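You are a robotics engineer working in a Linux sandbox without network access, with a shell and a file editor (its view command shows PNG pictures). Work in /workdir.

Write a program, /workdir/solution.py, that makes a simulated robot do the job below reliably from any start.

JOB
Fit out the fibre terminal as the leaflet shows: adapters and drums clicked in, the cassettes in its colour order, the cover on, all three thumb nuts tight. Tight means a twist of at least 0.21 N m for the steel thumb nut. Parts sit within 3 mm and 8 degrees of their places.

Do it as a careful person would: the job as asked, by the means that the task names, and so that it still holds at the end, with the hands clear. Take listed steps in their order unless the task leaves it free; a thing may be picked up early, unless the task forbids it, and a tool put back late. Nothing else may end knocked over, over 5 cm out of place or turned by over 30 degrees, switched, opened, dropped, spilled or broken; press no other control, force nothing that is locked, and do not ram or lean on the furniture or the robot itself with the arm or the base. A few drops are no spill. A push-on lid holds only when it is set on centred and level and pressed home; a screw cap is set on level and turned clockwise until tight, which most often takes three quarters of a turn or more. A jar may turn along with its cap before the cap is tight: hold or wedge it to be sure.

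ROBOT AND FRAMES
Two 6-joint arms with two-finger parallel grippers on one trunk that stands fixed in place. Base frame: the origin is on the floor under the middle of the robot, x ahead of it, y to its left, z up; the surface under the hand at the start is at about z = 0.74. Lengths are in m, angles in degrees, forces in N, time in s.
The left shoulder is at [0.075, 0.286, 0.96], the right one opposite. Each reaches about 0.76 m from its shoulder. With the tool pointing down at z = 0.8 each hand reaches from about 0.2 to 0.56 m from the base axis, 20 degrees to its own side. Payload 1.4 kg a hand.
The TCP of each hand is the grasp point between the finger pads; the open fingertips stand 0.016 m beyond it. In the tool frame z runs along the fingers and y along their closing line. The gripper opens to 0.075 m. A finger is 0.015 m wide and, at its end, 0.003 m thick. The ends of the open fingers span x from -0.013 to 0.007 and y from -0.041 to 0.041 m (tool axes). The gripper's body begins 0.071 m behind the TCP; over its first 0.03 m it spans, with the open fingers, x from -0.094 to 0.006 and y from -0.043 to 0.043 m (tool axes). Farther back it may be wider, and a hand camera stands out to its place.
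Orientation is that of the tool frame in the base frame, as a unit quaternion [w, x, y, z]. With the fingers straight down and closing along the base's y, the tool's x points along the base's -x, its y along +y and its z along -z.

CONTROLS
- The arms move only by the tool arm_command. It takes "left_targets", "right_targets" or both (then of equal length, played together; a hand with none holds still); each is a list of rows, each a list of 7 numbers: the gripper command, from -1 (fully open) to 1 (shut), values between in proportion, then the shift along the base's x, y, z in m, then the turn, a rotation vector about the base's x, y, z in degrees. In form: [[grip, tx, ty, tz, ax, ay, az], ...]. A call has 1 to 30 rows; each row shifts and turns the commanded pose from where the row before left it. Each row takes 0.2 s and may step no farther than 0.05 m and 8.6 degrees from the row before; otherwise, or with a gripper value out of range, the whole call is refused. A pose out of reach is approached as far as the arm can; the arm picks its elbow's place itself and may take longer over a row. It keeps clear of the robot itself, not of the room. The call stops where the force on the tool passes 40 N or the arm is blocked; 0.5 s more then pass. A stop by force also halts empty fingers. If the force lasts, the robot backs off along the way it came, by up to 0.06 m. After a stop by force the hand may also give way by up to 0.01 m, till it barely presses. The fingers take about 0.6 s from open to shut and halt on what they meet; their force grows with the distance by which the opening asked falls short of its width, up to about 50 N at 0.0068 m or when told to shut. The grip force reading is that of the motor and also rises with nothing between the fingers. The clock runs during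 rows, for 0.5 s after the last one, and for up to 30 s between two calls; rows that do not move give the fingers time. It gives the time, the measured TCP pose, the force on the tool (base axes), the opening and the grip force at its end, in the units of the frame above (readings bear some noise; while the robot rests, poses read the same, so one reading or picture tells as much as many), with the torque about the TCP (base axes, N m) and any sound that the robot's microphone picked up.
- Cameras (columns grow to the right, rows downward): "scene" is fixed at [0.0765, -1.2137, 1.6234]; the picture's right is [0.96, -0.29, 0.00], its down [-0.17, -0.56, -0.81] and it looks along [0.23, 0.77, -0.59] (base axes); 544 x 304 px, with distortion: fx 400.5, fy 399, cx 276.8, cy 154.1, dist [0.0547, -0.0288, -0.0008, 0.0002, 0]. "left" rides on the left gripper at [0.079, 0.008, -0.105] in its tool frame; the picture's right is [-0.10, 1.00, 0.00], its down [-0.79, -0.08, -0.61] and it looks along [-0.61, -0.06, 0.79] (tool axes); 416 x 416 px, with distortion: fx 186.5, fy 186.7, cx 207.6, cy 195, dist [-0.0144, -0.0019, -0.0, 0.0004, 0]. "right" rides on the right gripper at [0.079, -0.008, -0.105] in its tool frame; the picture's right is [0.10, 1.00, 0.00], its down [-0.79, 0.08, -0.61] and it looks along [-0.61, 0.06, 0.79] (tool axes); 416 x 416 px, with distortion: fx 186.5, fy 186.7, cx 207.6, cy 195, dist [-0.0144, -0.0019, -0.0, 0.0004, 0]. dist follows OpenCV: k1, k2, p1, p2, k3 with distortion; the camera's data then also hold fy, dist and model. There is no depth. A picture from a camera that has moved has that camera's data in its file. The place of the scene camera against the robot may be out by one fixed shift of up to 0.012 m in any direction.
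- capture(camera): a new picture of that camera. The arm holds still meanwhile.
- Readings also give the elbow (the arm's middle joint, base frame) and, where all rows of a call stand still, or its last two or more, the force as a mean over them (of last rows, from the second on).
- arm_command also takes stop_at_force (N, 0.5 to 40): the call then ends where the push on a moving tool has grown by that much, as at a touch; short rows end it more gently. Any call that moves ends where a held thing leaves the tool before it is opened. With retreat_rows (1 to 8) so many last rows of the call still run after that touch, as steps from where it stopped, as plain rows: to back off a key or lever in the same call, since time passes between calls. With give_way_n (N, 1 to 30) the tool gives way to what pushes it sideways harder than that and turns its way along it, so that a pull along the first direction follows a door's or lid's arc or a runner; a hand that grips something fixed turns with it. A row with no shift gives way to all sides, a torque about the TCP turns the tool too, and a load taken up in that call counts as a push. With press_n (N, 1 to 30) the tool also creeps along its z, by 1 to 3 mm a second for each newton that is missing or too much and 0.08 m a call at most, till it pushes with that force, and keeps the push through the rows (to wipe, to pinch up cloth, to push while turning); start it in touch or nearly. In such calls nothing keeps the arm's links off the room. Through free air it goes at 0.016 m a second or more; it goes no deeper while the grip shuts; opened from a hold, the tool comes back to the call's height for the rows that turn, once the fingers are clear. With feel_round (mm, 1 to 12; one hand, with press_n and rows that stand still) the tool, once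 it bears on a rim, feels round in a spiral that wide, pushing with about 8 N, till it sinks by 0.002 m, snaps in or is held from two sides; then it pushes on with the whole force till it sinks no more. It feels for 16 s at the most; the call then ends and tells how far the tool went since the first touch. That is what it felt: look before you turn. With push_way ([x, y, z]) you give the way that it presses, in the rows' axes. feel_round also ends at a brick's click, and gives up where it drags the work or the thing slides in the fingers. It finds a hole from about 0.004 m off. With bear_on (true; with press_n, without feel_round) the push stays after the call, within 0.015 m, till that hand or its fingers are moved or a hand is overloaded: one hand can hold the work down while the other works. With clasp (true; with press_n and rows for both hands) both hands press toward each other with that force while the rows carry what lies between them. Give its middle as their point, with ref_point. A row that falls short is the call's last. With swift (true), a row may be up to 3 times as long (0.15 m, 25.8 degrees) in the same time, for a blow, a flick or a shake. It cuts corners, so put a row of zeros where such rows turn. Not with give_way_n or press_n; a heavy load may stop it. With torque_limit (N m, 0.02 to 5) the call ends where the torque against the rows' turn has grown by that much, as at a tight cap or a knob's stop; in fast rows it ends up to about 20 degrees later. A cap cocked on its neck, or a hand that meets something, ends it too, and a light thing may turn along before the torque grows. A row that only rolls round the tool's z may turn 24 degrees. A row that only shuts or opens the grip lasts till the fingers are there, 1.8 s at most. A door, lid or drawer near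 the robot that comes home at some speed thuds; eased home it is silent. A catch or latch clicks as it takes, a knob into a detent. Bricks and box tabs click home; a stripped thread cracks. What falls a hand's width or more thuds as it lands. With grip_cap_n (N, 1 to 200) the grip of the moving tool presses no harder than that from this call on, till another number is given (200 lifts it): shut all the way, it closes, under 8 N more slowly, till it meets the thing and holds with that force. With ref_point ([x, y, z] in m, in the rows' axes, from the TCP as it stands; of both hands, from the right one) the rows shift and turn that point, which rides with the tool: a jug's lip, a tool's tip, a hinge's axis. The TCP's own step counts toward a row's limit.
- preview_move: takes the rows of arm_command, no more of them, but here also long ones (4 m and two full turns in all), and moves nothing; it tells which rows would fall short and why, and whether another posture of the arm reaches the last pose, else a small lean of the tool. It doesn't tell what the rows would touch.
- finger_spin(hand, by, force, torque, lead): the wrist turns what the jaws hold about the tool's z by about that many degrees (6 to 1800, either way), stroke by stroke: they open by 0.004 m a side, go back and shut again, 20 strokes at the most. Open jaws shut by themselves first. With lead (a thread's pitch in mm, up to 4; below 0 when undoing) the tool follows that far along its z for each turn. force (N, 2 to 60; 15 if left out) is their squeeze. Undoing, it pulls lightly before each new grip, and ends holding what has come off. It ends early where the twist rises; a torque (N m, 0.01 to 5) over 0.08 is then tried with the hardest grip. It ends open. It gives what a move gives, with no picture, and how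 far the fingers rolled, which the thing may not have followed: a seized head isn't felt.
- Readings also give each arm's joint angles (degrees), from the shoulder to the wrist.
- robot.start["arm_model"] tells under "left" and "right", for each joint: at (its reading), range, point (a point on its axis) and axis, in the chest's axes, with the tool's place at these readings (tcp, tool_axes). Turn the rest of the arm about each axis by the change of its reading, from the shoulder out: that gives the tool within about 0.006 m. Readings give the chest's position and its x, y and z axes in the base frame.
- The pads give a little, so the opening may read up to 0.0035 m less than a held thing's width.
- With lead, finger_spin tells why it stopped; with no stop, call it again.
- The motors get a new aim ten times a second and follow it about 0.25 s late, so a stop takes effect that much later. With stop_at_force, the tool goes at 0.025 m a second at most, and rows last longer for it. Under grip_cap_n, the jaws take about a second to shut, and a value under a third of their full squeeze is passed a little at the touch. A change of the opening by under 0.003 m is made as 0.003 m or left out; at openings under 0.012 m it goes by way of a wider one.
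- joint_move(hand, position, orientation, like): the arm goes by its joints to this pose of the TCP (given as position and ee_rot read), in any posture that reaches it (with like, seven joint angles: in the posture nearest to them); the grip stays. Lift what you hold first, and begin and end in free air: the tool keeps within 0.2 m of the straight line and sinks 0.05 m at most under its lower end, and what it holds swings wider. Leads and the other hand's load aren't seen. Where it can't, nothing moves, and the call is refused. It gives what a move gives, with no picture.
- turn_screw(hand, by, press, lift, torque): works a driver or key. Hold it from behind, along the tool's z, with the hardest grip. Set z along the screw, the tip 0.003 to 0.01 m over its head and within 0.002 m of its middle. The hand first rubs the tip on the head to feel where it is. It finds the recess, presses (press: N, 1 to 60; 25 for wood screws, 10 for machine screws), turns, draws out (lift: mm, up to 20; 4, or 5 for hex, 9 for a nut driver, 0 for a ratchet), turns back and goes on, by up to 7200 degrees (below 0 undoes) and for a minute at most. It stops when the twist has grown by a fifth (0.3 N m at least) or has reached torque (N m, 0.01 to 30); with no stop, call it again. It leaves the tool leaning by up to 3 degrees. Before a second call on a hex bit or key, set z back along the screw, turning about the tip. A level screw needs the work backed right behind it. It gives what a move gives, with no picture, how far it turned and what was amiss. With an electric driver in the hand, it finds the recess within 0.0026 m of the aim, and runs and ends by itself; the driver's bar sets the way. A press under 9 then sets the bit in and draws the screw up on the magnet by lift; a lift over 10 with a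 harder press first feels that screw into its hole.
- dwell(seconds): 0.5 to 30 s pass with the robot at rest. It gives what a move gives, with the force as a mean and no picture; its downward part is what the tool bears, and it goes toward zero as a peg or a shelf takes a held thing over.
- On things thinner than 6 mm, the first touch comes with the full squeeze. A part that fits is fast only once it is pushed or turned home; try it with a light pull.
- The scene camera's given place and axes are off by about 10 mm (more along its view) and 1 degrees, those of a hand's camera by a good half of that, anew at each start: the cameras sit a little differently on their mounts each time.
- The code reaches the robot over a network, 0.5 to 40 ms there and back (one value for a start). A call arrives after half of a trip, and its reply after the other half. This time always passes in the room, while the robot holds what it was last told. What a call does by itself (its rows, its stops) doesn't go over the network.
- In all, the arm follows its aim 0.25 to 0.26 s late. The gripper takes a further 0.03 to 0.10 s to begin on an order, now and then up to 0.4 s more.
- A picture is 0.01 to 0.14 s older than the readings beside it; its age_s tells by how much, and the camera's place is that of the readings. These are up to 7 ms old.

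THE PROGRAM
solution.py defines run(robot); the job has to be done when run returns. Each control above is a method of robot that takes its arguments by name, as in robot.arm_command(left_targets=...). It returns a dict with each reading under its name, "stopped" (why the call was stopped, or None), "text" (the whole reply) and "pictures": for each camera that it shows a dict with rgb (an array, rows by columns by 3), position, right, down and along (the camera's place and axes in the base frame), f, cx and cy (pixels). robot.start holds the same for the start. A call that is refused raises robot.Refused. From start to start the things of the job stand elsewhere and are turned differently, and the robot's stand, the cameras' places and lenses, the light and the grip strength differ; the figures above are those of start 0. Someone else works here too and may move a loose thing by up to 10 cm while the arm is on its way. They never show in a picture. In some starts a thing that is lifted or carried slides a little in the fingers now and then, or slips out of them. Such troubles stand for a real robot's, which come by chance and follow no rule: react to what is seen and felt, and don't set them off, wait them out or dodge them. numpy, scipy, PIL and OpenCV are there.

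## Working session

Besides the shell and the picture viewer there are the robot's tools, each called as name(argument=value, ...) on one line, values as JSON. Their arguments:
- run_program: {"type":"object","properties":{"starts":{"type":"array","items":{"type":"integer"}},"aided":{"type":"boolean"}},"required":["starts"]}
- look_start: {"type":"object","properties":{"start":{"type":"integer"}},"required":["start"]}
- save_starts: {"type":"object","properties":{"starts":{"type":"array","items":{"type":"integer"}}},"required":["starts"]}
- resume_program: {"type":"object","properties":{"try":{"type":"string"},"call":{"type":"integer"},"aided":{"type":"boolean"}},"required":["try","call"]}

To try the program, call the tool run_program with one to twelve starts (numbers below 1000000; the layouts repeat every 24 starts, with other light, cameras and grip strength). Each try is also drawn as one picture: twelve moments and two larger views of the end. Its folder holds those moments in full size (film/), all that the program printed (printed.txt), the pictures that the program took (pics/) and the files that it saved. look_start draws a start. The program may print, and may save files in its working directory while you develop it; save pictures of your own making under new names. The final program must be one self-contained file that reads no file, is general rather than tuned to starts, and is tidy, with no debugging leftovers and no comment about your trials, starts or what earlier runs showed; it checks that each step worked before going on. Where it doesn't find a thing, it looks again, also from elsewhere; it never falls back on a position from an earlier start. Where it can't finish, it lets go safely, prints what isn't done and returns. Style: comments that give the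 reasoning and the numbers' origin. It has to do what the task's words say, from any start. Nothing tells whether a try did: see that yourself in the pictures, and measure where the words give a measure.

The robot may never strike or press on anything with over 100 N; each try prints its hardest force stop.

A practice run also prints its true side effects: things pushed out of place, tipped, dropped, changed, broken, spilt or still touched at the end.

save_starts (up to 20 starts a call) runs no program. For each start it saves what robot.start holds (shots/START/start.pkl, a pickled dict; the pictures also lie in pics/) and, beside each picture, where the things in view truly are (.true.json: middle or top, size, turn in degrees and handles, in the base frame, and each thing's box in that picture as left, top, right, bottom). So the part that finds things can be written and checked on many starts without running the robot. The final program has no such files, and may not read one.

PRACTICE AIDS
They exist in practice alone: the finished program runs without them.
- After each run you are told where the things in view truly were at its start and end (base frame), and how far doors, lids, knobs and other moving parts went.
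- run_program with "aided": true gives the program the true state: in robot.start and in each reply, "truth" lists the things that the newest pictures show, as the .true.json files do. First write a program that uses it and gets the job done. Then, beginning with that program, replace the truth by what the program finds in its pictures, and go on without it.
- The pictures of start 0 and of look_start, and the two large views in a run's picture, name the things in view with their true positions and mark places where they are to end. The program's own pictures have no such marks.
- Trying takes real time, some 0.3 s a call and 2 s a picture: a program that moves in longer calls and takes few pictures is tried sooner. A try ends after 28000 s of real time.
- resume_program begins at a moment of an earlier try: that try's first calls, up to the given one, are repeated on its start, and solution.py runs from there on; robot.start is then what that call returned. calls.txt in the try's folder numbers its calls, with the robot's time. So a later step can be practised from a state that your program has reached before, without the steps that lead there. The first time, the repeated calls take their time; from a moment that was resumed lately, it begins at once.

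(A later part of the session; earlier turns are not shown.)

run_program(starts=[104,115,110,99,96,101,100,111,112,114,116,118], aided=true)

```text
start 104: the program ran to its end; ended at 394 s after 329 calls; force stops 1, the hardest at 40 N; side effects: none; picture: runs/011_start104/film.png
truly, at the start (base frame, m): terminal housing middle [0.505, 0.035, 0.777], turned -90.0 degrees; splitter cartridge middle [0.375, 0.363, 0.746], turned 65.0 degrees; blue splice cassette middle [0.402, 0.516, 0.744], turned 93.0 degrees; orange splice cassette middle [0.572, 0.304, 0.744], turned -36.0 degrees; green splice cassette middle [0.429, 0.24, 0.744], turned 108.0 degrees; brown splice cassette middle [0.643, 0.513, 0.744], turned -161.0 degrees; desiccant capsule middle [0.36, -0.451, 0.755], turned 73.0 degrees; cable grommet middle [0.643, -0.138, 0.751], turned -138.0 degrees; cable grommet middle [0.303, -0.072, 0.751], turned -80.0 degrees; cable grommet middle [0.341, -0.322, 0.751], turned -13.0 degrees; clear cover middle [0.526, -0.331, 0.768], turned 1.0 degrees; single adapter middle [0.345, 0.183, 0.753], turned -90.0 degrees; twin adapter middle [0.345, 0.279, 0.753], turned -90.0 degrees; twin adapter middle [0.345, 0.228, 0.753], turned -90.0 degrees; twin adapter middle [0.345, 0.142, 0.753], turned -90.0 degrees; twin adapter middle [0.352, 0.041, 0.745], turned -83.0 degrees
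truly, at the end (base frame, m): terminal housing middle [0.502, 0.045, 0.777], turned -90.0 degrees; splitter cartridge middle [0.548, -0.017, 0.756], turned -91.0 degrees; blue splice cassette middle [0.549, 0.099, 0.748], turned -90.0 degrees; orange splice cassette middle [0.527, 0.101, 0.769], turned -89.0 degrees; green splice cassette middle [0.429, 0.24, 0.744], turned 108.0 degrees; brown splice cassette middle [0.643, 0.513, 0.744], turned -161.0 degrees; desiccant capsule middle [0.494, 0.044, 0.759], turned 149.0 degrees; cable grommet middle [0.303, -0.072, 0.751], turned -80.0 degrees; clear cover middle [0.526, -0.331, 0.768], turned 1.0 degrees; single adapter middle [0.447, 0.121, 0.763], turned -91.0 degrees; twin adapter middle [0.345, 0.279, 0.753], turned -90.0 degrees; twin adapter middle [0.345, 0.228, 0.753], turned -90.0 degrees; twin adapter middle [0.345, 0.142, 0.753], turned -90.0 degrees; twin adapter middle [0.306, 0.013, 0.745], turned 106.0 degrees; slack drum middle [0.493, 0.107, 0.761], turned -118.0 degrees; slack drum middle [0.468, 0.39, 0.751], turned -84.0 degrees

start 115: the program ran to its end; ended at 347 s after 266 calls; force stops 1, the hardest at 40 N; side effects: none; picture: runs/011_start115/film.png
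truly, at the start (base frame, m): terminal housing middle [0.525, 0.045, 0.777], turned -89.0 degrees; splitter cartridge middle [0.423, 0.239, 0.746], turned 114.0 degrees; blue splice cassette middle [0.521, 0.457, 0.744], turned 72.0 degrees; orange splice cassette middle [0.615, 0.249, 0.744], turned -98.0 degrees; green splice cassette middle [0.52, 0.274, 0.744], turned -87.0 degrees; brown splice cassette middle [0.765, 0.438, 0.744], turned -168.0 degrees; desiccant capsule middle [0.379, -0.391, 0.755], turned -14.0 degrees; cable grommet middle [0.315, -0.319, 0.751], turned -93.0 degrees; cable grommet middle [0.332, -0.365, 0.751], turned 162.0 degrees; cable grommet middle [0.51, -0.46, 0.751], turned 34.0 degrees; clear cover middle [0.555, -0.26, 0.768], turned -92.0 degrees; single adapter middle [0.345, 0.183, 0.753], turned -90.0 degrees; twin adapter middle [0.335, 0.33, 0.745], turned -76.0 degrees; twin adapter middle [0.345, 0.235, 0.753], turned -92.0 degrees; twin adapter middle [0.345, 0.142, 0.753], turned -90.0 degrees; twin adapter middle [0.343, 0.079, 0.753], turned -93.0 degrees
truly, at the end (base frame, m): terminal housing middle [0.528, 0.047, 0.777], turned -89.0 degrees; splitter cartridge middle [0.423, 0.239, 0.746], turned 114.0 degrees; blue splice cassette middle [0.52, 0.457, 0.744], turned 71.0 degrees; orange splice cassette middle [0.615, 0.249, 0.744], turned -98.0 degrees; green splice cassette middle [0.52, 0.274, 0.744], turned -87.0 degrees; brown splice cassette middle [0.765, 0.438, 0.744], turned -168.0 degrees; desiccant capsule middle [0.381, -0.39, 0.755], turned -15.0 degrees; cable grommet middle [0.315, -0.319, 0.751], turned -93.0 degrees; cable grommet middle [0.332, -0.365, 0.751], turned 162.0 degrees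; cable grommet middle [0.51, -0.46, 0.751], turned 34.0 degrees; clear cover middle [0.555, -0.26, 0.768], turned -92.0 degrees; single adapter middle [0.472, 0.122, 0.763], turned -89.0 degrees; twin adapter middle [0.345, 0.142, 0.753], turned -90.0 degrees; twin adapter middle [0.473, 0.053, 0.763], turned -89.0 degrees; slack drum middle [0.383, 0.432, 0.751], turned -127.0 degrees; slack drum middle [0.414, 0.361, 0.751], turned -24.0 degrees

start 110: the program ran to its end; ended at 347 s after 302 calls; force stops 0; side effects: none; picture: runs/011_start110/film.png
truly, at the start (base frame, m): terminal housing middle [0.524, 0.015, 0.777], turned -84.0 degrees; splitter cartridge middle [0.483, 0.343, 0.746], turned 84.0 degrees; blue splice cassette middle [0.622, 0.451, 0.744], turned 16.0 degrees; orange splice cassette middle [0.61, 0.217, 0.744], turned 0.0 degrees; green splice cassette middle [0.467, 0.233, 0.744], turned 172.0 degrees; brown splice cassette middle [0.775, 0.329, 0.744], turned 89.0 degrees; desiccant capsule middle [0.346, -0.234, 0.755], turned -97.0 degrees; cable grommet middle [0.301, -0.165, 0.751], turned -7.0 degrees; cable grommet middle [0.647, -0.156, 0.751], turned -166.0 degrees; cable grommet middle [0.363, -0.329, 0.751], turned 78.0 degrees; clear cover middle [0.539, -0.408, 0.768], turned 78.0 degrees; single adapter middle [0.342, 0.134, 0.753], turned -90.0 degrees; twin adapter middle [0.338, 0.232, 0.753], turned -88.0 degrees; twin adapter middle [0.345, 0.178, 0.753], turned -90.0 degrees; twin adapter middle [0.345, 0.092, 0.753], turned -90.0 degrees; twin adapter middle [0.358, -0.045, 0.745], turned -117.0 degrees
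truly, at the end (base frame, m): terminal housing middle [0.516, 0.018, 0.777], turned -83.0 degrees; splitter cartridge middle [0.483, 0.343, 0.746], turned 84.0 degrees; blue splice cassette middle [0.622, 0.451, 0.744], turned 16.0 degrees; orange splice cassette middle [0.555, 0.079, 0.748], turned -83.0 degrees; green splice cassette middle [0.467, 0.233, 0.744], turned 172.0 degrees; brown splice cassette middle [0.775, 0.329, 0.744], turned 89.0 degrees; desiccant capsule middle [0.508, 0.018, 0.759], turned -68.0 degrees; cable grommet middle [0.413, 0.005, 0.763], turned 97.0 degrees; cable grommet middle [0.647, -0.156, 0.751], turned -166.0 degrees; cable grommet middle [0.363, -0.329, 0.751], turned 78.0 degrees; clear cover middle [0.539, -0.408, 0.768], turned 78.0 degrees; single adapter middle [0.451, 0.087, 0.763], turned -82.0 degrees; twin adapter middle [0.338, 0.232, 0.753], turned -88.0 degrees; twin adapter middle [0.345, 0.178, 0.753], turned -90.0 degrees; twin adapter middle [0.46, 0.018, 0.763], turned -82.0 degrees; twin adapter middle [0.358, -0.045, 0.745], turned -117.0 degrees

start 99: the program ran to its end; ended at 339 s after 293 calls; force stops 0; side effects: none; picture: runs/011_start99/film.png
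truly, at the start (base frame, m): terminal housing middle [0.512, -0.018, 0.777], turned -86.0 degrees; splitter cartridge middle [0.424, 0.214, 0.746], turned 100.0 degrees; blue splice cassette middle [0.704, 0.18, 0.744], turned 94.0 degrees; orange splice cassette middle [0.618, 0.199, 0.744], turned 74.0 degrees; green splice cassette middle [0.518, 0.259, 0.744], turned -89.0 degrees; brown splice cassette middle [0.717, 0.404, 0.744], turned 58.0 degrees; desiccant capsule middle [0.5, -0.503, 0.755], turned -166.0 degrees; cable grommet middle [0.323, -0.388, 0.751], turned 11.0 degrees; cable grommet middle [0.35, -0.502, 0.751], turned -155.0 degrees; cable grommet middle [0.342, -0.34, 0.751], turned -130.0 degrees; clear cover middle [0.498, -0.307, 0.768], turned -89.0 degrees; single adapter middle [0.345, 0.133, 0.753], turned -90.0 degrees; twin adapter middle [0.337, 0.275, 0.749], turned -66.0 degrees; twin adapter middle [0.344, 0.185, 0.753], turned -100.0 degrees; twin adapter middle [0.345, 0.092, 0.753], turned -90.0 degrees; twin adapter middle [0.345, 0.041, 0.753], turned -90.0 degrees
truly, at the end (base frame, m): terminal housing middle [0.52, -0.016, 0.777], turned -86.0 degrees; splitter cartridge middle [0.424, 0.214, 0.746], turned 100.0 degrees; blue splice cassette middle [0.704, 0.18, 0.744], turned 94.0 degrees; orange splice cassette middle [0.618, 0.199, 0.744], turned 74.0 degrees; green splice cassette middle [0.518, 0.259, 0.744], turned -89.0 degrees; brown splice cassette middle [0.717, 0.404, 0.744], turned 58.0 degrees; desiccant capsule middle [0.507, -0.503, 0.755], turned -165.0 degrees; cable grommet middle [0.417, -0.022, 0.763], turned 93.0 degrees; cable grommet middle [0.35, -0.502, 0.751], turned -155.0 degrees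; cable grommet middle [0.342, -0.34, 0.751], turned -130.0 degrees; clear cover middle [0.498, -0.307, 0.768], turned -89.0 degrees; single adapter middle [0.46, 0.056, 0.764], turned -86.0 degrees; twin adapter middle [0.337, 0.275, 0.749], turned -66.0 degrees; twin adapter middle [0.344, 0.185, 0.753], turned -100.0 degrees; twin adapter middle [0.345, 0.092, 0.753], turned -90.0 degrees; twin adapter middle [0.464, -0.013, 0.763], turned -86.0 degrees

start 96: the program ran to its end; ended at 353 s after 314 calls; force stops 0; side effects: none; picture: runs/011_start96/film.png
truly, at the start (base frame, m): terminal housing middle [0.488, -0.126, 0.777], turned -92.0 degrees; splitter cartridge middle [0.274, 0.298, 0.746], turned -131.0 degrees; blue splice cassette middle [0.378, 0.112, 0.744], turned -78.0 degrees; orange splice cassette middle [0.603, 0.083, 0.744], turned -146.0 degrees; green splice cassette middle [0.406, 0.239, 0.744], turned -73.0 degrees; brown splice cassette middle [0.537, 0.223, 0.744], turned -63.0 degrees; desiccant capsule middle [0.259, -0.522, 0.755], turned -138.0 degrees; cable grommet middle [0.296, -0.338, 0.751], turned 178.0 degrees; cable grommet middle [0.354, -0.348, 0.751], turned 82.0 degrees; cable grommet middle [0.271, -0.285, 0.751], turned -99.0 degrees; clear cover middle [0.511, -0.419, 0.768], turned -94.0 degrees; single adapter middle [0.295, 0.033, 0.753], turned -90.0 degrees; twin adapter middle [0.294, 0.134, 0.753], turned -102.0 degrees; twin adapter middle [0.295, 0.078, 0.753], turned -90.0 degrees; twin adapter middle [0.295, -0.008, 0.753], turned -90.0 degrees; twin adapter middle [0.327, -0.141, 0.745], turned -104.0 degrees
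truly, at the end (base frame, m): terminal housing middle [0.467, -0.129, 0.777], turned -92.0 degrees; splitter cartridge middle [0.274, 0.298, 0.746], turned -131.0 degrees; blue splice cassette middle [0.516, -0.076, 0.748], turned -92.0 degrees; orange splice cassette middle [0.603, 0.083, 0.744], turned -146.0 degrees; green splice cassette middle [0.406, 0.239, 0.744], turned -73.0 degrees; brown splice cassette middle [0.537, 0.223, 0.744], turned -63.0 degrees; desiccant capsule middle [0.46, -0.129, 0.759], turned -61.0 degrees; cable grommet middle [0.364, -0.126, 0.763], turned -92.0 degrees; cable grommet middle [0.354, -0.348, 0.751], turned 82.0 degrees; cable grommet middle [0.271, -0.285, 0.751], turned -99.0 degrees; clear cover middle [0.469, -0.129, 0.802], turned 88.0 degrees; single adapter middle [0.415, -0.052, 0.763], turned -92.0 degrees; twin adapter middle [0.413, -0.123, 0.767], turned -90.0 degrees; twin adapter middle [0.295, 0.078, 0.753], turned -90.0 degrees; twin adapter middle [0.295, -0.008, 0.753], turned -90.0 degrees; twin adapter middle [0.327, -0.141, 0.745], turned -104.0 degrees

start 101: the program ran to its end; ended at 368 s after 301 calls; force stops 0; side effects: none; picture: runs/011_start101/film.png
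truly, at the start (base frame, m): terminal housing middle [0.523, -0.073, 0.777], turned -93.0 degrees; splitter cartridge middle [0.442, 0.158, 0.746], turned -119.0 degrees; blue splice cassette middle [0.512, 0.448, 0.744], turned -103.0 degrees; orange splice cassette middle [0.609, 0.201, 0.744], turned -98.0 degrees; green splice cassette middle [0.53, 0.16, 0.744], turned -91.0 degrees; brown splice cassette middle [0.734, 0.305, 0.744], turned -58.0 degrees; desiccant capsule middle [0.37, -0.353, 0.755], turned 146.0 degrees; cable grommet middle [0.482, -0.286, 0.751], turned -4.0 degrees; cable grommet middle [0.318, -0.292, 0.751], turned -12.0 degrees; cable grommet middle [0.363, -0.534, 0.751], turned 72.0 degrees; clear cover middle [0.561, -0.481, 0.768], turned 163.0 degrees; single adapter middle [0.345, 0.083, 0.753], turned -90.0 degrees; twin adapter middle [0.346, 0.186, 0.753], turned -93.0 degrees; twin adapter middle [0.345, 0.128, 0.753], turned -90.0 degrees; twin adapter middle [0.345, 0.042, 0.753], turned -90.0 degrees; twin adapter middle [0.341, -0.117, 0.745], turned -118.0 degrees
truly, at the end (base frame, m): terminal housing middle [0.513, -0.07, 0.777], turned -91.0 degrees; splitter cartridge middle [0.559, -0.134, 0.756], turned -91.0 degrees; blue splice cassette middle [0.512, 0.448, 0.744], turned -103.0 degrees; orange splice cassette middle [0.609, 0.201, 0.744], turned -98.0 degrees; green splice cassette middle [0.53, 0.16, 0.744], turned -91.0 degrees; brown splice cassette middle [0.734, 0.305, 0.744], turned -58.0 degrees; desiccant capsule middle [0.373, -0.353, 0.755], turned 146.0 degrees; cable grommet middle [0.482, -0.286, 0.751], turned -4.0 degrees; cable grommet middle [0.318, -0.292, 0.751], turned -12.0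 degrees; cable grommet middle [0.363, -0.534, 0.751], turned 72.0 degrees; clear cover middle [0.561, -0.481, 0.768], turned 163.0 degrees; single adapter middle [0.46, 0.007, 0.763], turned -91.0 degrees; twin adapter middle [0.346, 0.186, 0.753], turned -93.0 degrees; twin adapter middle [0.459, -0.062, 0.763], turned -92.0 degrees; twin adapter middle [0.345, 0.042, 0.753], turned -90.0 degrees; twin adapter middle [0.341, -0.117, 0.745], turned -118.0 degrees

start 100: the program ran to its end; ended at 369 s after 282 calls; force stops 0; side effects: none; picture: runs/011_start100/film.png
truly, at the start (base frame, m): terminal housing middle [0.529, -0.012, 0.777], turned -90.0 degrees; splitter cartridge middle [0.513, 0.28, 0.746], turned -53.0 degrees; blue splice cassette middle [0.372, 0.399, 0.744], turned 12.0 degrees; orange splice cassette middle [0.61, 0.215, 0.744], turned -82.0 degrees; green splice cassette middle [0.502, 0.185, 0.744], turned 178.0 degrees; brown splice cassette middle [0.646, 0.503, 0.744], turned 174.0 degrees; desiccant capsule middle [0.383, -0.309, 0.755], turned 19.0 degrees; cable grommet middle [0.326, -0.153, 0.751], turned -5.0 degrees; cable grommet middle [0.338, -0.195, 0.751], turned 39.0 degrees; cable grommet middle [0.398, -0.432, 0.751], turned -83.0 degrees; clear cover middle [0.586, -0.362, 0.768], turned 85.0 degrees; single adapter middle [0.341, 0.189, 0.753], turned -87.0 degrees; twin adapter middle [0.335, 0.322, 0.749], turned -76.0 degrees; twin adapter middle [0.413, 0.289, 0.745], turned -96.0 degrees; twin adapter middle [0.4, 0.223, 0.745], turned -94.0 degrees; twin adapter middle [0.348, 0.116, 0.753], turned -82.0 degrees
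truly, at the end (base frame, m): terminal housing middle [0.509, -0.015, 0.777], turned -88.0 degrees; splitter cartridge middle [0.513, 0.28, 0.746], turned -53.0 degrees; blue splice cassette middle [0.372, 0.399, 0.744], turned 12.0 degrees; orange splice cassette middle [0.61, 0.215, 0.744], turned -82.0 degrees; green splice cassette middle [0.502, 0.185, 0.744], turned 178.0 degrees; brown splice cassette middle [0.646, 0.503, 0.744], turned 174.0 degrees; desiccant capsule middle [0.501, -0.015, 0.759], turned 44.0 degrees; cable grommet middle [0.406, -0.02, 0.763], turned 92.0 degrees; cable grommet middle [0.338, -0.195, 0.751], turned 39.0 degrees; cable grommet middle [0.398, -0.432, 0.751], turned -83.0 degrees; clear cover middle [0.586, -0.362, 0.768], turned 85.0 degrees; single adapter middle [0.47, 0.06, 0.757], turned -85.0 degrees; twin adapter middle [0.335, 0.322, 0.749], turned -76.0 degrees; twin adapter middle [0.413, 0.289, 0.745], turned -96.0 degrees; twin adapter middle [0.4, 0.223, 0.745], turned -94.0 degrees; twin adapter middle [0.348, 0.116, 0.753], turned -82.0 degrees

start 111: the program ran to its end; ended at 337 s after 278 calls; force stops 1, the hardest at 40 N; side effects: none; picture: runs/011_start111/film.png
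truly, at the start (base frame, m): terminal housing middle [0.553, -0.064, 0.777], turned -98.0 degrees; splitter cartridge middle [0.316, 0.261, 0.746], turned -175.0 degrees; blue splice cassette middle [0.582, 0.319, 0.744], turned -109.0 degrees; orange splice cassette middle [0.444, 0.239, 0.744], turned 75.0 degrees; green splice cassette middle [0.566, 0.161, 0.744], turned -96.0 degrees; brown splice cassette middle [0.745, 0.198, 0.744], turned 154.0 degrees; desiccant capsule middle [0.308, -0.406, 0.755], turned -137.0 degrees; cable grommet middle [0.383, -0.137, 0.751], turned 20.0 degrees; cable grommet middle [0.358, -0.42, 0.751], turned 26.0 degrees; cable grommet middle [0.387, -0.507, 0.751], turned -15.0 degrees; clear cover middle [0.553, -0.413, 0.768], turned 82.0 degrees; single adapter middle [0.337, 0.086, 0.753], turned -90.0 degrees; twin adapter middle [0.407, 0.126, 0.745], turned -87.0 degrees; twin adapter middle [0.344, 0.142, 0.753], turned -93.0 degrees; twin adapter middle [0.361, -0.077, 0.745], turned -63.0 degrees; twin adapter middle [0.346, 0.008, 0.753], turned -99.0 degrees
truly, at the end (base frame, m): terminal housing middle [0.546, -0.057, 0.777], turned -97.0 degrees; splitter cartridge middle [0.316, 0.261, 0.746], turned -175.0 degrees; blue splice cassette middle [0.582, 0.319, 0.744], turned -109.0 degrees; orange splice cassette middle [0.444, 0.239, 0.744], turned 75.0 degrees; green splice cassette middle [0.566, 0.161, 0.744], turned -96.0 degrees; brown splice cassette middle [0.745, 0.198, 0.744], turned 154.0 degrees; desiccant capsule middle [0.538, -0.057, 0.759], turned -83.0 degrees; cable grommet middle [0.444, -0.045, 0.763], turned 83.0 degrees; cable grommet middle [0.358, -0.42, 0.751], turned 26.0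 degrees; clear cover middle [0.577, -0.221, 0.799], turned 174.0 degrees; single adapter middle [0.501, 0.025, 0.763], turned -97.0 degrees; twin adapter middle [0.407, 0.126, 0.745], turned -87.0 degrees; twin adapter middle [0.341, 0.142, 0.753], turned -89.0 degrees; twin adapter middle [0.361, -0.077, 0.745], turned -63.0 degrees; twin adapter middle [0.346, 0.008, 0.753], turned -99.0 degrees; slack drum middle [0.546, 0.005, 0.755], turned 171.0 degrees

start 112: the program ran to its end; ended at 313 s after 249 calls; force stops 0; side effects: none; picture: runs/011_start112/film.png
truly, at the start (base frame, m): terminal housing middle [0.501, -0.063, 0.777], turned -91.0 degrees; splitter cartridge middle [0.422, 0.18, 0.746], turned 72.0 degrees; blue splice cassette middle [0.465, 0.365, 0.744], turned 83.0 degrees; orange splice cassette middle [0.693, 0.29, 0.744], turned 97.0 degrees; green splice cassette middle [0.604, 0.145, 0.744], turned -116.0 degrees; brown splice cassette middle [0.583, 0.274, 0.744], turned 135.0 degrees; desiccant capsule middle [0.345, -0.171, 0.755], turned -20.0 degrees; cable grommet middle [0.381, -0.514, 0.751], turned 68.0 degrees; cable grommet middle [0.353, -0.096, 0.751], turned -67.0 degrees; cable grommet middle [0.322, -0.418, 0.751], turned 115.0 degrees; clear cover middle [0.534, -0.398, 0.768], turned -93.0 degrees; single adapter middle [0.345, 0.083, 0.753], turned -90.0 degrees; twin adapter middle [0.349, 0.18, 0.753], turned -96.0 degrees; twin adapter middle [0.345, 0.128, 0.753], turned -90.0 degrees; twin adapter middle [0.345, 0.042, 0.753], turned -90.0 degrees; twin adapter middle [0.342, -0.016, 0.753], turned -93.0 degrees
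truly, at the end (base frame, m): terminal housing middle [0.5, -0.061, 0.777], turned -91.0 degrees; splitter cartridge middle [0.422, 0.18, 0.746], turned 72.0 degrees; blue splice cassette middle [0.465, 0.365, 0.744], turned 83.0 degrees; orange splice cassette middle [0.693, 0.29, 0.744], turned 97.0 degrees; green splice cassette middle [0.604, 0.145, 0.744], turned -116.0 degrees; brown splice cassette middle [0.583, 0.274, 0.744], turned 135.0 degrees; desiccant capsule middle [0.492, -0.061, 0.759], turned -18.0 degrees; cable grommet middle [0.381, -0.514, 0.751], turned 68.0 degrees; cable grommet middle [0.355, -0.095, 0.751], turned -68.0 degrees; cable grommet middle [0.322, -0.418, 0.751], turned 115.0 degrees; clear cover middle [0.5, -0.06, 0.802], turned 88.0 degrees; single adapter middle [0.345, 0.083, 0.753], turned -90.0 degrees; twin adapter middle [0.349, 0.18, 0.753], turned -96.0 degrees; twin adapter middle [0.345, 0.128, 0.753], turned -90.0 degrees; twin adapter middle [0.345, 0.042, 0.753], turned -90.0 degrees; twin adapter middle [0.342, -0.016, 0.753], turned -93.0 degrees

start 114: the program ran to its end; ended at 233 s after 201 calls; force stops 0; side effects: none; picture: runs/011_start114/film.png
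truly, at the start (base frame, m): terminal housing middle [0.455, -0.113, 0.777], turned -92.0 degrees; splitter cartridge middle [0.475, 0.079, 0.746], turned 89.0 degrees; blue splice cassette middle [0.481, 0.344, 0.744], turned -146.0 degrees; orange splice cassette middle [0.564, 0.12, 0.744], turned -86.0 degrees; green splice cassette middle [0.337, 0.289, 0.744], turned 41.0 degrees; brown splice cassette middle [0.666, 0.355, 0.744], turned 107.0 degrees; desiccant capsule middle [0.289, -0.601, 0.755], turned 73.0 degrees; cable grommet middle [0.317, -0.528, 0.751], turned 67.0 degrees; cable grommet middle [0.436, -0.272, 0.751], turned 176.0 degrees; cable grommet middle [0.308, -0.459, 0.751], turned 52.0 degrees; clear cover middle [0.493, -0.489, 0.768], turned -2.0 degrees; single adapter middle [0.298, 0.065, 0.753], turned -91.0 degrees; twin adapter middle [0.286, 0.17, 0.75], turned -83.0 degrees; twin adapter middle [0.385, 0.073, 0.745], turned -83.0 degrees; twin adapter middle [0.295, -0.008, 0.753], turned -90.0 degrees; twin adapter middle [0.299, -0.072, 0.753], turned -90.0 degrees
truly, at the end (base frame, m): terminal housing middle [0.451, -0.114, 0.777], turned -91.0 degrees; splitter cartridge middle [0.475, 0.079, 0.746], turned 89.0 degrees; blue splice cassette middle [0.481, 0.344, 0.744], turned -146.0 degrees; orange splice cassette middle [0.564, 0.12, 0.744], turned -86.0 degrees; green splice cassette middle [0.337, 0.289, 0.744], turned 41.0 degrees; brown splice cassette middle [0.666, 0.355, 0.744], turned 107.0 degrees; desiccant capsule middle [0.442, -0.114, 0.759], turned 151.0 degrees; cable grommet middle [0.347, -0.113, 0.763], turned -91.0 degrees; clear cover middle [0.452, -0.114, 0.802], turned 89.0 degrees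; single adapter middle [0.298, 0.065, 0.753], turned -91.0 degrees; twin adapter middle [0.286, 0.17, 0.75], turned -83.0 degrees; twin adapter middle [0.385, 0.073, 0.745], turned -83.0 degrees; twin adapter middle [0.295, -0.008, 0.753], turned -90.0 degrees; twin adapter middle [0.299, -0.072, 0.753], turned -90.0 degrees; slack drum middle [0.699, 0.196, 0.751], turned 16.0 degrees; slack drum middle [0.426, 0.212, 0.751], turned -19.0 degrees

start 116: the program ran to its end; ended at 162 s after 141 calls; force stops 0; side effects: ft dryer is still touched; picture: runs/011_start116/film.png
truly, at the start (base frame, m): terminal housing middle [0.493, -0.041, 0.777], turned -100.0 degrees; splitter cartridge middle [0.388, 0.214, 0.746], turned -95.0 degrees; blue splice cassette middle [0.28, 0.341, 0.744], turned 97.0 degrees; orange splice cassette middle [0.43, 0.469, 0.744], turned 36.0 degrees; green splice cassette middle [0.501, 0.177, 0.744], turned 35.0 degrees; brown splice cassette middle [0.731, 0.32, 0.744], turned 86.0 degrees; desiccant capsule middle [0.286, -0.127, 0.755], turned 94.0 degrees; cable grommet middle [0.258, -0.314, 0.751], turned 58.0 degrees; cable grommet middle [0.314, -0.029, 0.751], turned 136.0 degrees; cable grommet middle [0.39, -0.222, 0.751], turned 120.0 degrees; clear cover middle [0.554, -0.394, 0.768], turned 94.0 degrees; single adapter middle [0.297, 0.139, 0.753], turned -93.0 degrees; twin adapter middle [0.29, 0.246, 0.753], turned -91.0 degrees; twin adapter middle [0.3, 0.192, 0.753], turned -89.0 degrees; twin adapter middle [0.295, 0.092, 0.753], turned -90.0 degrees; twin adapter middle [0.295, 0.026, 0.753], turned -92.0 degrees
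truly, at the end (base frame, m): terminal housing middle [0.493, -0.041, 0.777], turned -100.0 degrees; splitter cartridge middle [0.388, 0.214, 0.746], turned -95.0 degrees; blue splice cassette middle [0.28, 0.341, 0.744], turned 97.0 degrees; orange splice cassette middle [0.43, 0.469, 0.744], turned 36.0 degrees; green splice cassette middle [0.501, 0.177, 0.744], turned 35.0 degrees; brown splice cassette middle [0.731, 0.32, 0.744], turned 86.0 degrees; desiccant capsule middle [0.358, -0.063, 0.814], turned 95.0 degrees; cable grommet middle [0.314, -0.029, 0.751], turned 136.0 degrees; cable grommet middle [0.39, -0.222, 0.751], turned 120.0 degrees; clear cover middle [0.554, -0.394, 0.768], turned 94.0 degrees; single adapter middle [0.297, 0.139, 0.753], turned -93.0 degrees; twin adapter middle [0.29, 0.246, 0.753], turned -91.0 degrees; twin adapter middle [0.3, 0.192, 0.753], turned -89.0 degrees; twin adapter middle [0.295, 0.092, 0.753], turned -90.0 degrees; twin adapter middle [0.295, 0.026, 0.753], turned -92.0 degrees; slack drum middle [0.579, -0.04, 0.759], turned -63.0 degrees
crash

start 118: the program ran to its end; ended at 282 s after 215 calls; force stops 0; side effects: none; picture: runs/011_start118/film.png
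truly, at the start (base frame, m): terminal housing middle [0.455, -0.115, 0.777], turned -90.0 degrees; splitter cartridge middle [0.426, 0.301, 0.746], turned -2.0 degrees; blue splice cassette middle [0.451, 0.109, 0.744], turned -91.0 degrees; orange splice cassette middle [0.57, 0.121, 0.744], turned -95.0 degrees; green splice cassette middle [0.373, 0.139, 0.744], turned 94.0 degrees; brown splice cassette middle [0.589, 0.263, 0.744], turned -88.0 degrees; desiccant capsule middle [0.364, -0.419, 0.755], turned -41.0 degrees; cable grommet middle [0.308, -0.416, 0.751], turned 70.0 degrees; cable grommet middle [0.302, -0.189, 0.751], turned 49.0 degrees; cable grommet middle [0.266, -0.37, 0.751], turned -13.0 degrees; clear cover middle [0.512, -0.454, 0.768], turned 93.0 degrees; single adapter middle [0.295, 0.033, 0.753], turned -90.0 degrees; twin adapter middle [0.294, 0.164, 0.751], turned -84.0 degrees; twin adapter middle [0.3, 0.105, 0.753], turned -94.0 degrees; twin adapter middle [0.295, -0.008, 0.753], turned -90.0 degrees; twin adapter middle [0.295, -0.059, 0.753], turned -90.0 degrees
truly, at the end (base frame, m): terminal housing middle [0.452, -0.112, 0.777], turned -90.0 degrees; splitter cartridge middle [0.426, 0.301, 0.746], turned -2.0 degrees; blue splice cassette middle [0.451, 0.109, 0.744], turned -91.0 degrees; orange splice cassette middle [0.57, 0.121, 0.744], turned -95.0 degrees; green splice cassette middle [0.373, 0.139, 0.744], turned 94.0 degrees; brown splice cassette middle [0.589, 0.263, 0.744], turned -88.0 degrees; desiccant capsule middle [0.445, -0.112, 0.759], turned 15.0 degrees; cable grommet middle [0.301, -0.187, 0.751], turned 50.0 degrees; clear cover middle [0.452, -0.112, 0.802], turned -90.0 degrees; single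 adapter middle [0.295, 0.033, 0.753], turned -90.0 degrees; twin adapter middle [0.294, 0.164, 0.751], turned -84.0 degrees; twin adapter middle [0.3, 0.105, 0.753], turned -94.0 degrees; twin adapter middle [0.295, -0.008, 0.753], turned -90.0 degrees; twin adapter middle [0.295, -0.059, 0.753], turned -90.0 degrees; slack drum middle [0.703, 0.116, 0.751], turned -100.0 degrees; slack drum middle [0.418, 0.23, 0.751], turned 4.0 degrees
```

```bash
cd /workdir; for f in runs/011_*/log.txt; do echo $f; grep fit_arms $f | tail -1 | sed 's/.*rms/rms/'; grep -E "things|====|ENTER|RESULT|TROUBLE|Error|cpu" $f | cut -c1-75 | sed 's/\[[^]]*\] //' | tr '\n' ';' ; echo; done
```

```text
runs/011_start100/log.txt
rms [0.8 0.8 1.  0.6 0.9 0.6]
things 17 [-4.5  3.4];==== drum left 16 3.7 15.0 75.0;ENTER drum slide True 1.7 [-6.4  0.4 15.6] [-3.8  0.8  6.9] ;ENTER drum feel True 19.2 [-10.1  -0.4  15.6] [-9.9 -1.6  6.1] [;RESULT drum [ 0.  -0.1 -0.3  0.2  0.7  0. ] 0.83 0.83;==== capsule right 16 3.74 345.0 120.0;ENTER capsule slide False 14.6 [ 1.9 -0.2 10.2] [ 0.9  1.3 10. ];ENTER capsule feel True 18.5 [-5.4 -0.4  2.1] [-5.7  2.5  0.4] [;RESULT capsule [ 0.   0.  -1.1 -0.1  0.5  0. ] 0.74 0.85;==== grommet right 8 3.68 0.0 180.0;ENTER grommet slide True 8.0 [ 1.5  0.4 21.5] [ 0.6  0.1 21.7] [;ENTER grommet wig True 12.7 [ 5.4  0.3 21.5] [ 4.8 -3.4 21.7] [-;ENTER grommet feel False 18.2 [ 2.8 -3.1 21.5] [ 5.8 -2.3 21.2] ;ENTER grommet peck False 10.5 [-0.3 -1.3 21.5] [ 1.4  0.2 20.9] ;ENTER grommet peck True 2.6 [-2.2 -1.  21.5] [ 0.3  1.2 21.2] [-;RESULT grommet [ 0.  -0.2 -0.7  0.5 -0.4 -0.1] 0.91 0.83;==== blue adapter left 28 2.37 0.0 0.0;ENTER blue adapter slide True 6.4 [ 8.1 -1.7  6.7] [0.3 1.  6.1];ENTER blue adapter wig True 9.6 [1.2 6.3 6.7] [1.2 4.7 7.2] [1.8;ENTER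 blue adapter feel False 18.3 [-4.9 -3.2  6.4] [-2.7 -3.   ;ENTER blue adapter peck True 4.7 [-1.3 -1.8  6.1] [-1.1 -1.5  6.;RESULT blue adapter [-0.  -0.2 -1.7  1.2 -0.6 -0.1] 0.4 0.8;cpu 28.98 wall 1323.44;
runs/011_start101/log.txt
rms [0.7 0.7 0.8 0.6 0.7 0.6]
things 18 [-4.1  0.3];==== blue adapter right 8 3.68 180.0 180.0;ENTER blue adapter slide True 3.3 [-0.6  1.5  6.7] [ 1.9 -2.3  6;ENTER blue adapter peck True 1.6 [ 0.3 -0.6  6.7] [-1.   0.9  1.;RESULT blue adapter [ 0.1 -0.2  0.2 -0.1  0.3 -0. ] 0.87 0.84;==== splitter right 28 0.95 180.0 180.0;ENTER splitter peck True 3.5 [ 3.8 -0.7  6.7] [0.4 0.7 6.4] [-1.;ENTER splitter feel True 19.1 [-0.9  0.5  6.7] [-0.  -0.7 -0.1] ;RESULT splitter [ 0.1 -0.3 -1.2 -0.2  0.3  0.2] 0.58 0.67;==== green adapter right 8 3.65 180.0 180.0;ENTER green adapter peck False 10.5 [-2.4  0.3  6.7] [-1.3  1.5 ;ENTER green adapter slide True 1.8 [-0.6 -0.2  6.7] [2.3 1.  3.1;ENTER green adapter feel False 19.0 [-1.9 -0.   6.7] [-3.  -1.  ;RESULT green adapter [ 0.1 -0.1  0.2 -0.2  1.3 -0.1] 0.91 0.8;==== drum left 16 3.68 105.0 75.0;RESULT drum [-0.  -0.1 -0.2  0.3  0.9 -0. ] 0.82 0.87;==== capsule right 8 3.89 210.0 120.0;ENTER capsule wig False 12.8 [ 1.9  0.9 10.1] [ 3.2  0.1 10.8] [;ENTER capsule feel False 18.2 [ 3.1 -0.5 10.2] [ 3.9 -1.   9. ] ;ENTER capsule peck False 10.6 [ 1.2 -0.9 10. ] [ 1.7 -0.2 10.3] ;ENTER capsule peck False 10.7 [-4.  -0.7  5.6] [-2.2  0.6  5.8] ;RESULT capsule not entered;cpu 28.24 wall 1306.79;
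runs/011_start104/log.txt
rms [1.4 2.  2.  1.3 1.1 0.5]
things 18 [-7.5  2.5];==== blue adapter left 8 3.61 0.0 0.0;ENTER blue adapter wig False 12.9 [ 5.1 -1.7  6.7] [3.7 4.4 6.4];ENTER blue adapter peck True 9.3 [5.6 3.6 6.7] [-0.3 -2.5  6.9] ;ENTER blue adapter feel False 18.2 [-0.5 -3.3  6.7] [-1.4 -2.6  ;ENTER blue adapter peck True 1.4 [-0.9  0.1  6.7] [-0.5  0.1  2.;RESULT blue adapter [ 0.  -0.   0.1  0.3  0.5 -0.1] 0.95 0.88;==== splitter left 35 2.78 0.0 0.0;RESULT splitter [ 0.1  0.1 -0.1  0.1 -0.4 -0. ] 0.77 0.81;==== blue cassette left 16 3.44 0.0 0.0;ENTER blue cassette slide True 1.8 [-0.3 -6.  43.6] [ 0.1  1.2 2;ENTER blue cassette feel True 6.8 [-0.  -2.  43.6] [ 1.  -0.6  1;RESULT blue cassette [ 0.4  0.6  0.7 -0.1 -0.7 -0.2] 0.85 0.87;==== orange cassette left 8 1.82 0.0 0.0;TROUBLE the left arm stopped in row 5 (left hand): the force on ;==== green adapter left 8 3.65 0.0 0.0;TROUBLE width;==== drum left 8 3.88 105.0 75.0;RESULT drum [ 0.  -0.1  4.6  2.1 -3.6 -0. ] 0.78 0.82;==== capsule right 16 3.74 255.0 135.0;ENTER capsule feel False 17.9 [ 2.2 -0.9 10.9] [3.8 1.8 9. ] [ 4;ENTER capsule peck False 10.7 [ 1.2 -0.4 10.8] [-2.6 -0.1  3.6] ;ENTER capsule peck True 4.2 [ 2.6 -0.5 10. ] [-4.9  0.2  9.6] [-;RESULT capsule [ 0.  -0.1 -1.5  1.7  0.5 -0. ] 0.63 0.76;cpu 36.06 wall 1436.04;
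runs/011_start110/log.txt
rms [1.6 1.4 1.6 1.1 1.1 0.6]
things 16 [  5.4 -12.1];==== blue adapter left 8 3.65 0.0 0.0;ENTER blue adapter slide True 1.9 [-0.3 -0.5  6.7] [0.8 0.7 2.4];ENTER blue adapter feel True 3.4 [-0.  -1.4  6.7] [-0.6  0.4  1.;RESULT blue adapter [ 0.  -0.1 -0.1 -0.1  0.5  0.1] 0.9 0.82;==== orange cassette left 35 0.61 0.0 0.0;ENTER orange cassette peck False 10.7 [ 1.6 -2.6 43.6] [ 1.8 -3.;ENTER orange cassette slide False 14.5 [-0.3 -2.7 43.6] [ 0.3  1;ENTER orange cassette feel True 8.8 [-3.4 -6.6 43.6] [-2.2 -6.2 ;RESULT orange cassette [-0.1 -0.4 -1.5 -0.5  0.8  0. ] 0.69 0.68;==== green adapter left 8 3.67 0.0 0.0;ENTER green adapter peck False 10.6 [0.2 0.2 6.7] [-0.5  0.1  7.;ENTER green adapter wig True 6.5 [-0.7 -2.   6.7] [ 0.7 -0.1  5.;RESULT green adapter [ 0.1 -0.1  0.2 -0.   1.1  0.2] 0.95 0.74;==== capsule right 16 3.75 105.0 120.0;ENTER capsule slide True 1.9 [-3.1  0.   5.6] [-2.3 -0.7  2.4] ;RESULT capsule [-0.   0.1 -1.7  0.2  0.7 -0. ] 0.68 0.85;==== grommet right 8 3.65 0.0 180.0;ENTER grommet wig True 3.7 [ 2.9  1.6 21.5] [ 0.5  0.7 13.4] ;ENTER grommet slide True 3.4 [ 3.2  2.6 21.5] [-1.1 -0.3 21.1] [;ENTER grommet feel False 18.3 [-1.7  0.5 21.5] [ 0.7  0.9 20.4] ;ENTER grommet peck True 2.5 [-0.8  0.  21.5] [ 1.3 -0.1 23.2] [-;RESULT grommet [ 0.   0.   0.1  0.1 -0.6 -0.1] 0.98 0.85;cpu 36.73 wall 1211.97;
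runs/011_start111/log.txt
rms [2.6 3.5 3.6 2.3 1.4 0.6]
things 18 [-7.2 -6.3];==== drum left 28 3.25 165.0 75.0;ENTER drum peck True 1.4 [ 2.7  0.8 15.6] [-3.2  0.6  6.7] ;RESULT drum [ 0.  -0.  -0.3  0.3  0.5  0. ] 0.63 0.72;==== capsule right 16 3.73 105.0 120.0;ENTER capsule wig True 3.5 [-0.4 -0.4  5.6] [-1.5 -1.2  0.8] ;RESULT capsule [ 0.   0.  -2.3 -0.3  1.   0. ] 0.8 0.89;==== grommet right 8 3.69 0.0 180.0;ENTER grommet peck True 1.5 [-4.4 -0.1 21.5] [-2.2  1.1 17.3] ;ENTER grommet slide False 14.3 [-0.8 -2.2 25.5] [ 0.1 -1.4 25.5];ENTER grommet feel False 17.9 [ 3.9  0.6 25.3] [ 4.6  0.2 23.7] ;ENTER grommet peck True 9.5 [ 2.3  2.2 25.3] [-0.8  0.4 25.1] [-;RESULT grommet [ 0.   0.1 -0.4  0.2 -0.5 -0.2] 0.93 0.83;==== cover right 22 3.14 180.0 180.0;TROUBLE the right arm stopped in row 19 (right hand): the force ;==== blue adapter left 28 2.34 0.0 0.0;ENTER blue adapter wig True 3.6 [ 1.9 -1.4  6.7] [-1.3 -4.1  1. ;ENTER blue adapter peck True 5.0 [4.9 3.4 6.7] [ 1.1 -0.1  3.8] ;ENTER blue adapter feel False 18.1 [-1.1 -2.2  6.7] [ 1.7 -2.4  ;ENTER blue adapter peck True 5.0 [-3.5 -0.9  6.7] [ 0.6 -0.2  6.;RESULT blue adapter [ 0.  -0.1 -0.   0.3  0.6  0. ] 0.93 0.78;==== green adapter right 8 3.68 180.0 180.0;TROUBLE width;cpu 32.3 wall 1134.17;
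runs/011_start112/log.txt
rms [0.6 0.8 0.8 0.7 0.9 0.5]
things 17 [ -8.5 -14.4];==== drum left 16 3.67 0.0 75.0;RESULT drum [ 0.  -0.  -0.6  0.4  1.   0. ] 0.8 0.77;==== capsule right 8 3.91 45.0 120.0;RESULT capsule [ 0.  -0.1 -2.9  0.3  0.4 -0. ] 0.68 0.83;==== grommet left 8 3.71 0.0 0.0;ENTER grommet feel False 17.9 [-1.3 -1.3 21.5] [-0.9 -0.4 20.9] ;ENTER grommet peck False 10.6 [ 0.9 -2.5 21.5] [-1.6 -0.5 21.6] ;ENTER grommet peck False 10.6 [-2.5 -0.5 21.5] [-0.  -0.1 21.5] ;RESULT grommet not entered;==== cover right 8 3.54 0.0 180.0;ENTER cover slide False 15.3 [-1.6 -0.2 15. ] [-0.7 -0.1 14.6] [;ENTER cover peck False 11.0 [ 1.4  0.  15.2] [-1.5  0.  10.6] [-;ENTER cover feel False 18.0 [-1.  -1.2 10.9] [ 0.3 -2.4  9.1] [-;RESULT cover [ 0.   0.5 -2.3 -0.5 -2.5 -0.3] 0.6 0.61;cpu 33.14 wall 1016.82;
runs/011_start114/log.txt
rms [0.7 0.7 0.6 0.6 0.8 0.5]
things 18 [-4.3  5.4];==== drum left 8 3.9 345.0 45.0;TROUBLE width;==== capsule right 8 3.89 240.0 120.0;ENTER capsule wig True 3.4 [-2.9 -0.1  5.6] [-5.6  1.2 -0.2] ;RESULT capsule [-0.   0.  -2.7  0.1  0.8 -0. ] 0.62 0.79;==== grommet right 8 3.58 180.0 180.0;ENTER grommet wig True 3.5 [ 1.7  0.9 21.5] [ 0.9  0.6 17.8] ;ENTER grommet slide True 4.9 [ 3.2  0.9 21.5] [-0.4 -0.3 19.4] [;ENTER grommet feel True 5.8 [-2.7  0.5 21.5] [-2.5  0.5  0.8] [-;RESULT grommet [-0.1  0.  -1.4  0.2  0.1  0.1] 0.91 0.74;==== cover right 8 3.62 0.0 180.0;ENTER cover wig False 12.9 [-3.4  0.8 10.9] [-3.5  0.2 10.6] [-4;ENTER cover slide True 6.4 [-4.9  0.9 10.9] [-2.1  0.5 11. ] [-1;RESULT cover [ 0.1 -0.6 -1.   0.4 -0.3 -0.2] 0.6 0.57;cpu 30.32 wall 741.91;
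runs/011_start115/log.txt
rms [1.2 1.9 1.9 1.1 0.9 0.4]
things 16 [-5.7 -2.8];==== blue adapter left 8 3.61 0.0 0.0;ENTER blue adapter peck False 10.8 [ 0.7 -0.5  6.7] [ 0.5 -0.5  ;ENTER blue adapter feel False 18.2 [ 2.1 -2.8  6.7] [ 0.1 -1.5  ;RESULT blue adapter [ 0.  -0.1  0.1  0.   0.7 -0. ] 0.96 0.86;==== blue cassette left 22 3.22 0.0 0.0;TROUBLE the left arm stopped in row 1 (left hand): the force on ;==== green adapter left 8 3.65 0.0 0.0;ENTER green adapter slide False 14.2 [-2.5 -0.1  6.7] [-1.   0.3;ENTER green adapter peck False 10.6 [-0.9 -2.6 11.1] [ 1.2 -3.8 ;ENTER green adapter feel False 18.1 [ 3.2 -0.6  6.7] [ 4.1 -0.6 ;ENTER green adapter peck False 10.5 [ 3.6 -2.5  6.7] [-1.  -0.7 ;ENTER green adapter peck True 1.5 [-2.1 -1.3  6.7] [ 1.4 -0.2  2;RESULT green adapter [ 0.  -0.1  0.4 -0.   0.5  0. ] 0.95 0.86;==== capsule right 22 3.49 0.0 120.0;ENTER capsule peck False 10.6 [-2.9 -0.2  5.6] [-3.1 -0.5  3.5] ;ENTER capsule feel False 18.7 [-5.9 -0.4  5.6] [-5.9  2.2  2.5] ;ENTER capsule peck False 11.1 [-4.7 -0.3  5.8] [-0.2  0.8  6.1] ;ENTER capsule peck False 11.2 [-6.3 -0.6 12.9] [ 4.3 -0.5 18. ] ;RESULT capsule not entered;cpu 23.9 wall 1152.74;
runs/011_start116/log.txt
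rms [1.4 2.  2.2 1.8 1.6 0.6]
things 17 [5.7 0.4];==== drum left 16 3.73 30.0 75.0;RESULT drum [-0. -0. -3.  0.  0.  0.] 0.0 0.34;==== capsule right 8 3.9 300.0 135.0;ENTER capsule slide False 7.0 [-91.7  40.8  68.6] [-88.   42.6  ;ENTER capsule wig False 3.2 [-131.8   53.    48. ] [-124.6   54.;cpu 17.04 wall 431.88;
runs/011_start118/log.txt
rms [0.9 0.9 0.6 0.5 1.  0.8]
things 17 [ 13.2 -10.1];==== capsule right 8 3.89 15.0 120.0;RESULT capsule [ 0.  -0.1 -2.5  0.7  1.2 -0. ] 0.7 0.86;==== grommet right 8 3.64 0.0 180.0;ENTER grommet slide False 14.2 [ 1.8  1.1 21.5] [-0.3 -0.5 21.7];ENTER grommet wig True 6.7 [-0.1  2.3 21.5] [ 0.   2.5 21.5] [-0;ENTER grommet feel False 18.1 [ 3.2 -3.2 21.5] [ 4.6 -3.7 20.8] ;ENTER grommet peck False 10.5 [-0.7  2.3 21.5] [ 0.6  0.  20.2] ;ENTER grommet peck False 10.6 [-0.7  0.7 21.5] [ 0.1  1.3 21. ] ;RESULT grommet not entered;==== cover right 8 3.6 180.0 180.0;ENTER cover peck True 10.6 [ 1.7  0.4 10.9] [ 2.5  0.7 11.2] [ 1;ENTER cover feel True 19.3 [ 2.   1.8 10.9] [ 1.7 -2.8 -1.3] [ 2;RESULT cover [ 0.   0.2  0.   0.   0.2 -0. ] 0.69 0.67;cpu 30.24 wall 982.62;
runs/011_start96/log.txt
rms [1.  0.8 1.  0.6 0.7 0.6]
things 16 [-2.2  6.1];==== blue adapter left 8 3.69 0.0 0.0;ENTER blue adapter slide True 6.4 [ 0.5 -2.3  6.7] [1.4 2.8 6.8];ENTER blue adapter wig True 3.3 [3.4 4.6 6.7] [-0.1 -0.5  0.9] ;RESULT blue adapter [ 0.  -0.   0.1 -0.1  0.4  0. ] 0.92 0.86;==== blue cassette right 22 3.25 180.0 180.0;ENTER blue cassette wig True 3.4 [ 0.1  1.4 43.6] [-1.8  6.8 29.;ENTER blue cassette slide True 1.8 [ 4.9 -4.1 43.6] [-1.2  4.9 3;RESULT blue cassette [-0.2  0.2  0.2 -0.5 -0.9  0.1] 0.82 0.91;==== green adapter right 8 3.63 180.0 180.0;RESULT green adapter [ 0.  -0.2  6.1  0.5  0.1  0. ] 0.7 0.88;==== capsule right 8 3.9 90.0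 120.0;ENTER capsule wig True 3.5 [-3.6  0.   5.6] [-1.5  0.6  0.5] ;ENTER capsule feel True 18.8 [-1.   0.1  5.6] [ 0.6  1.9 -1.5] [;RESULT capsule [-0.   0.  -1.3  0.2  3.  -0. ] 0.7 0.87;==== grommet right 8 3.65 180.0 180.0;ENTER grommet wig True 3.5 [-0.2  0.3 21.5] [ 0.2  2.7 13.4] ;ENTER grommet peck False 10.4 [ 1.9 -1.1 21.5] [-0.9  0.6 22.2] ;ENTER grommet feel False 18.2 [ 2.  -2.9 21.5] [ 2.2 -3.2 20.6] ;ENTER grommet peck True 2.5 [ 0.8  2.6 21.5] [-0.8  1.  21.7] [ ;RESULT grommet [ 0.  -0.1 -0.5  0.4 -0.8  0.1] 0.94 0.89;==== cover right 8 3.54 0.0 180.0;ENTER cover wig True 3.6 [-1.   0.2 10.9] [-0.9  3.1  3.9] ;RESULT cover [ 0.1 -0.7 -2.7  0.2 -0.8 -0.4] 0.65 0.66;cpu 31.43 wall 1257.82;
runs/011_start99/log.txt
rms [1.6 2.3 2.2 1.3 1.  0.6]
things 17 [-7.6 -1.1];==== blue adapter left 8 3.65 0.0 0.0;ENTER blue adapter peck True 1.4 [ 2.7 -2.1  6.7] [ 0.5 -0.4  0.;RESULT blue adapter [ 0.  -0.1  0.9  0.2  0.5 -0. ] 0.93 0.87;==== green adapter left 8 3.7 0.0 0.0;ENTER green adapter feel True 18.0 [-1.3 -0.4  6.7] [-2.2  0.8  ;RESULT green adapter [ 0.1 -0.1  0.2  0.   1.  -0. ] 0.94 0.88;==== drum left 8 3.87 330.0 45.0;RESULT drum [ 0.  -0.  -0.4  0.   1.  -0. ] 0.81 0.85;==== capsule right 16 3.73 135.0 120.0;ENTER capsule slide False 14.4 [ 1.5 -0.1 10.9] [ 0.9  0.3 10.9];ENTER capsule wig False 12.9 [-9.4 -0.9  5.6] [-7.9 -0.6  4.7] [;ENTER capsule feel False 18.3 [2.2 2.  5.3] [2.7 3.7 3.2] [3.8 2;ENTER capsule peck False 10.5 [-1.6  0.8  4.5] [-1.5  0.5  4.8] ;ENTER capsule peck False 10.8 [0.  0.9 5.5] [-0.5  1.5  5.9] [ 0;RESULT capsule not entered;==== grommet right 8 3.67 0.0 180.0;ENTER grommet peck True 1.5 [ 0.8 -0.6 21.5] [ 0.1  0.2 15.3] ;ENTER grommet slide True 3.4 [-1.1  0.5 21.5] [ 3.2  0.4 18.4] [;ENTER grommet feel True 4.8 [ 0.3  0.1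 21.5] [-0.8 -0.9  1.7] [-;RESULT grommet [-0.  -0.  -0.6  0.2 -0.3 -0.2] 0.96 0.85;cpu 28.02 wall 1197.08;
```

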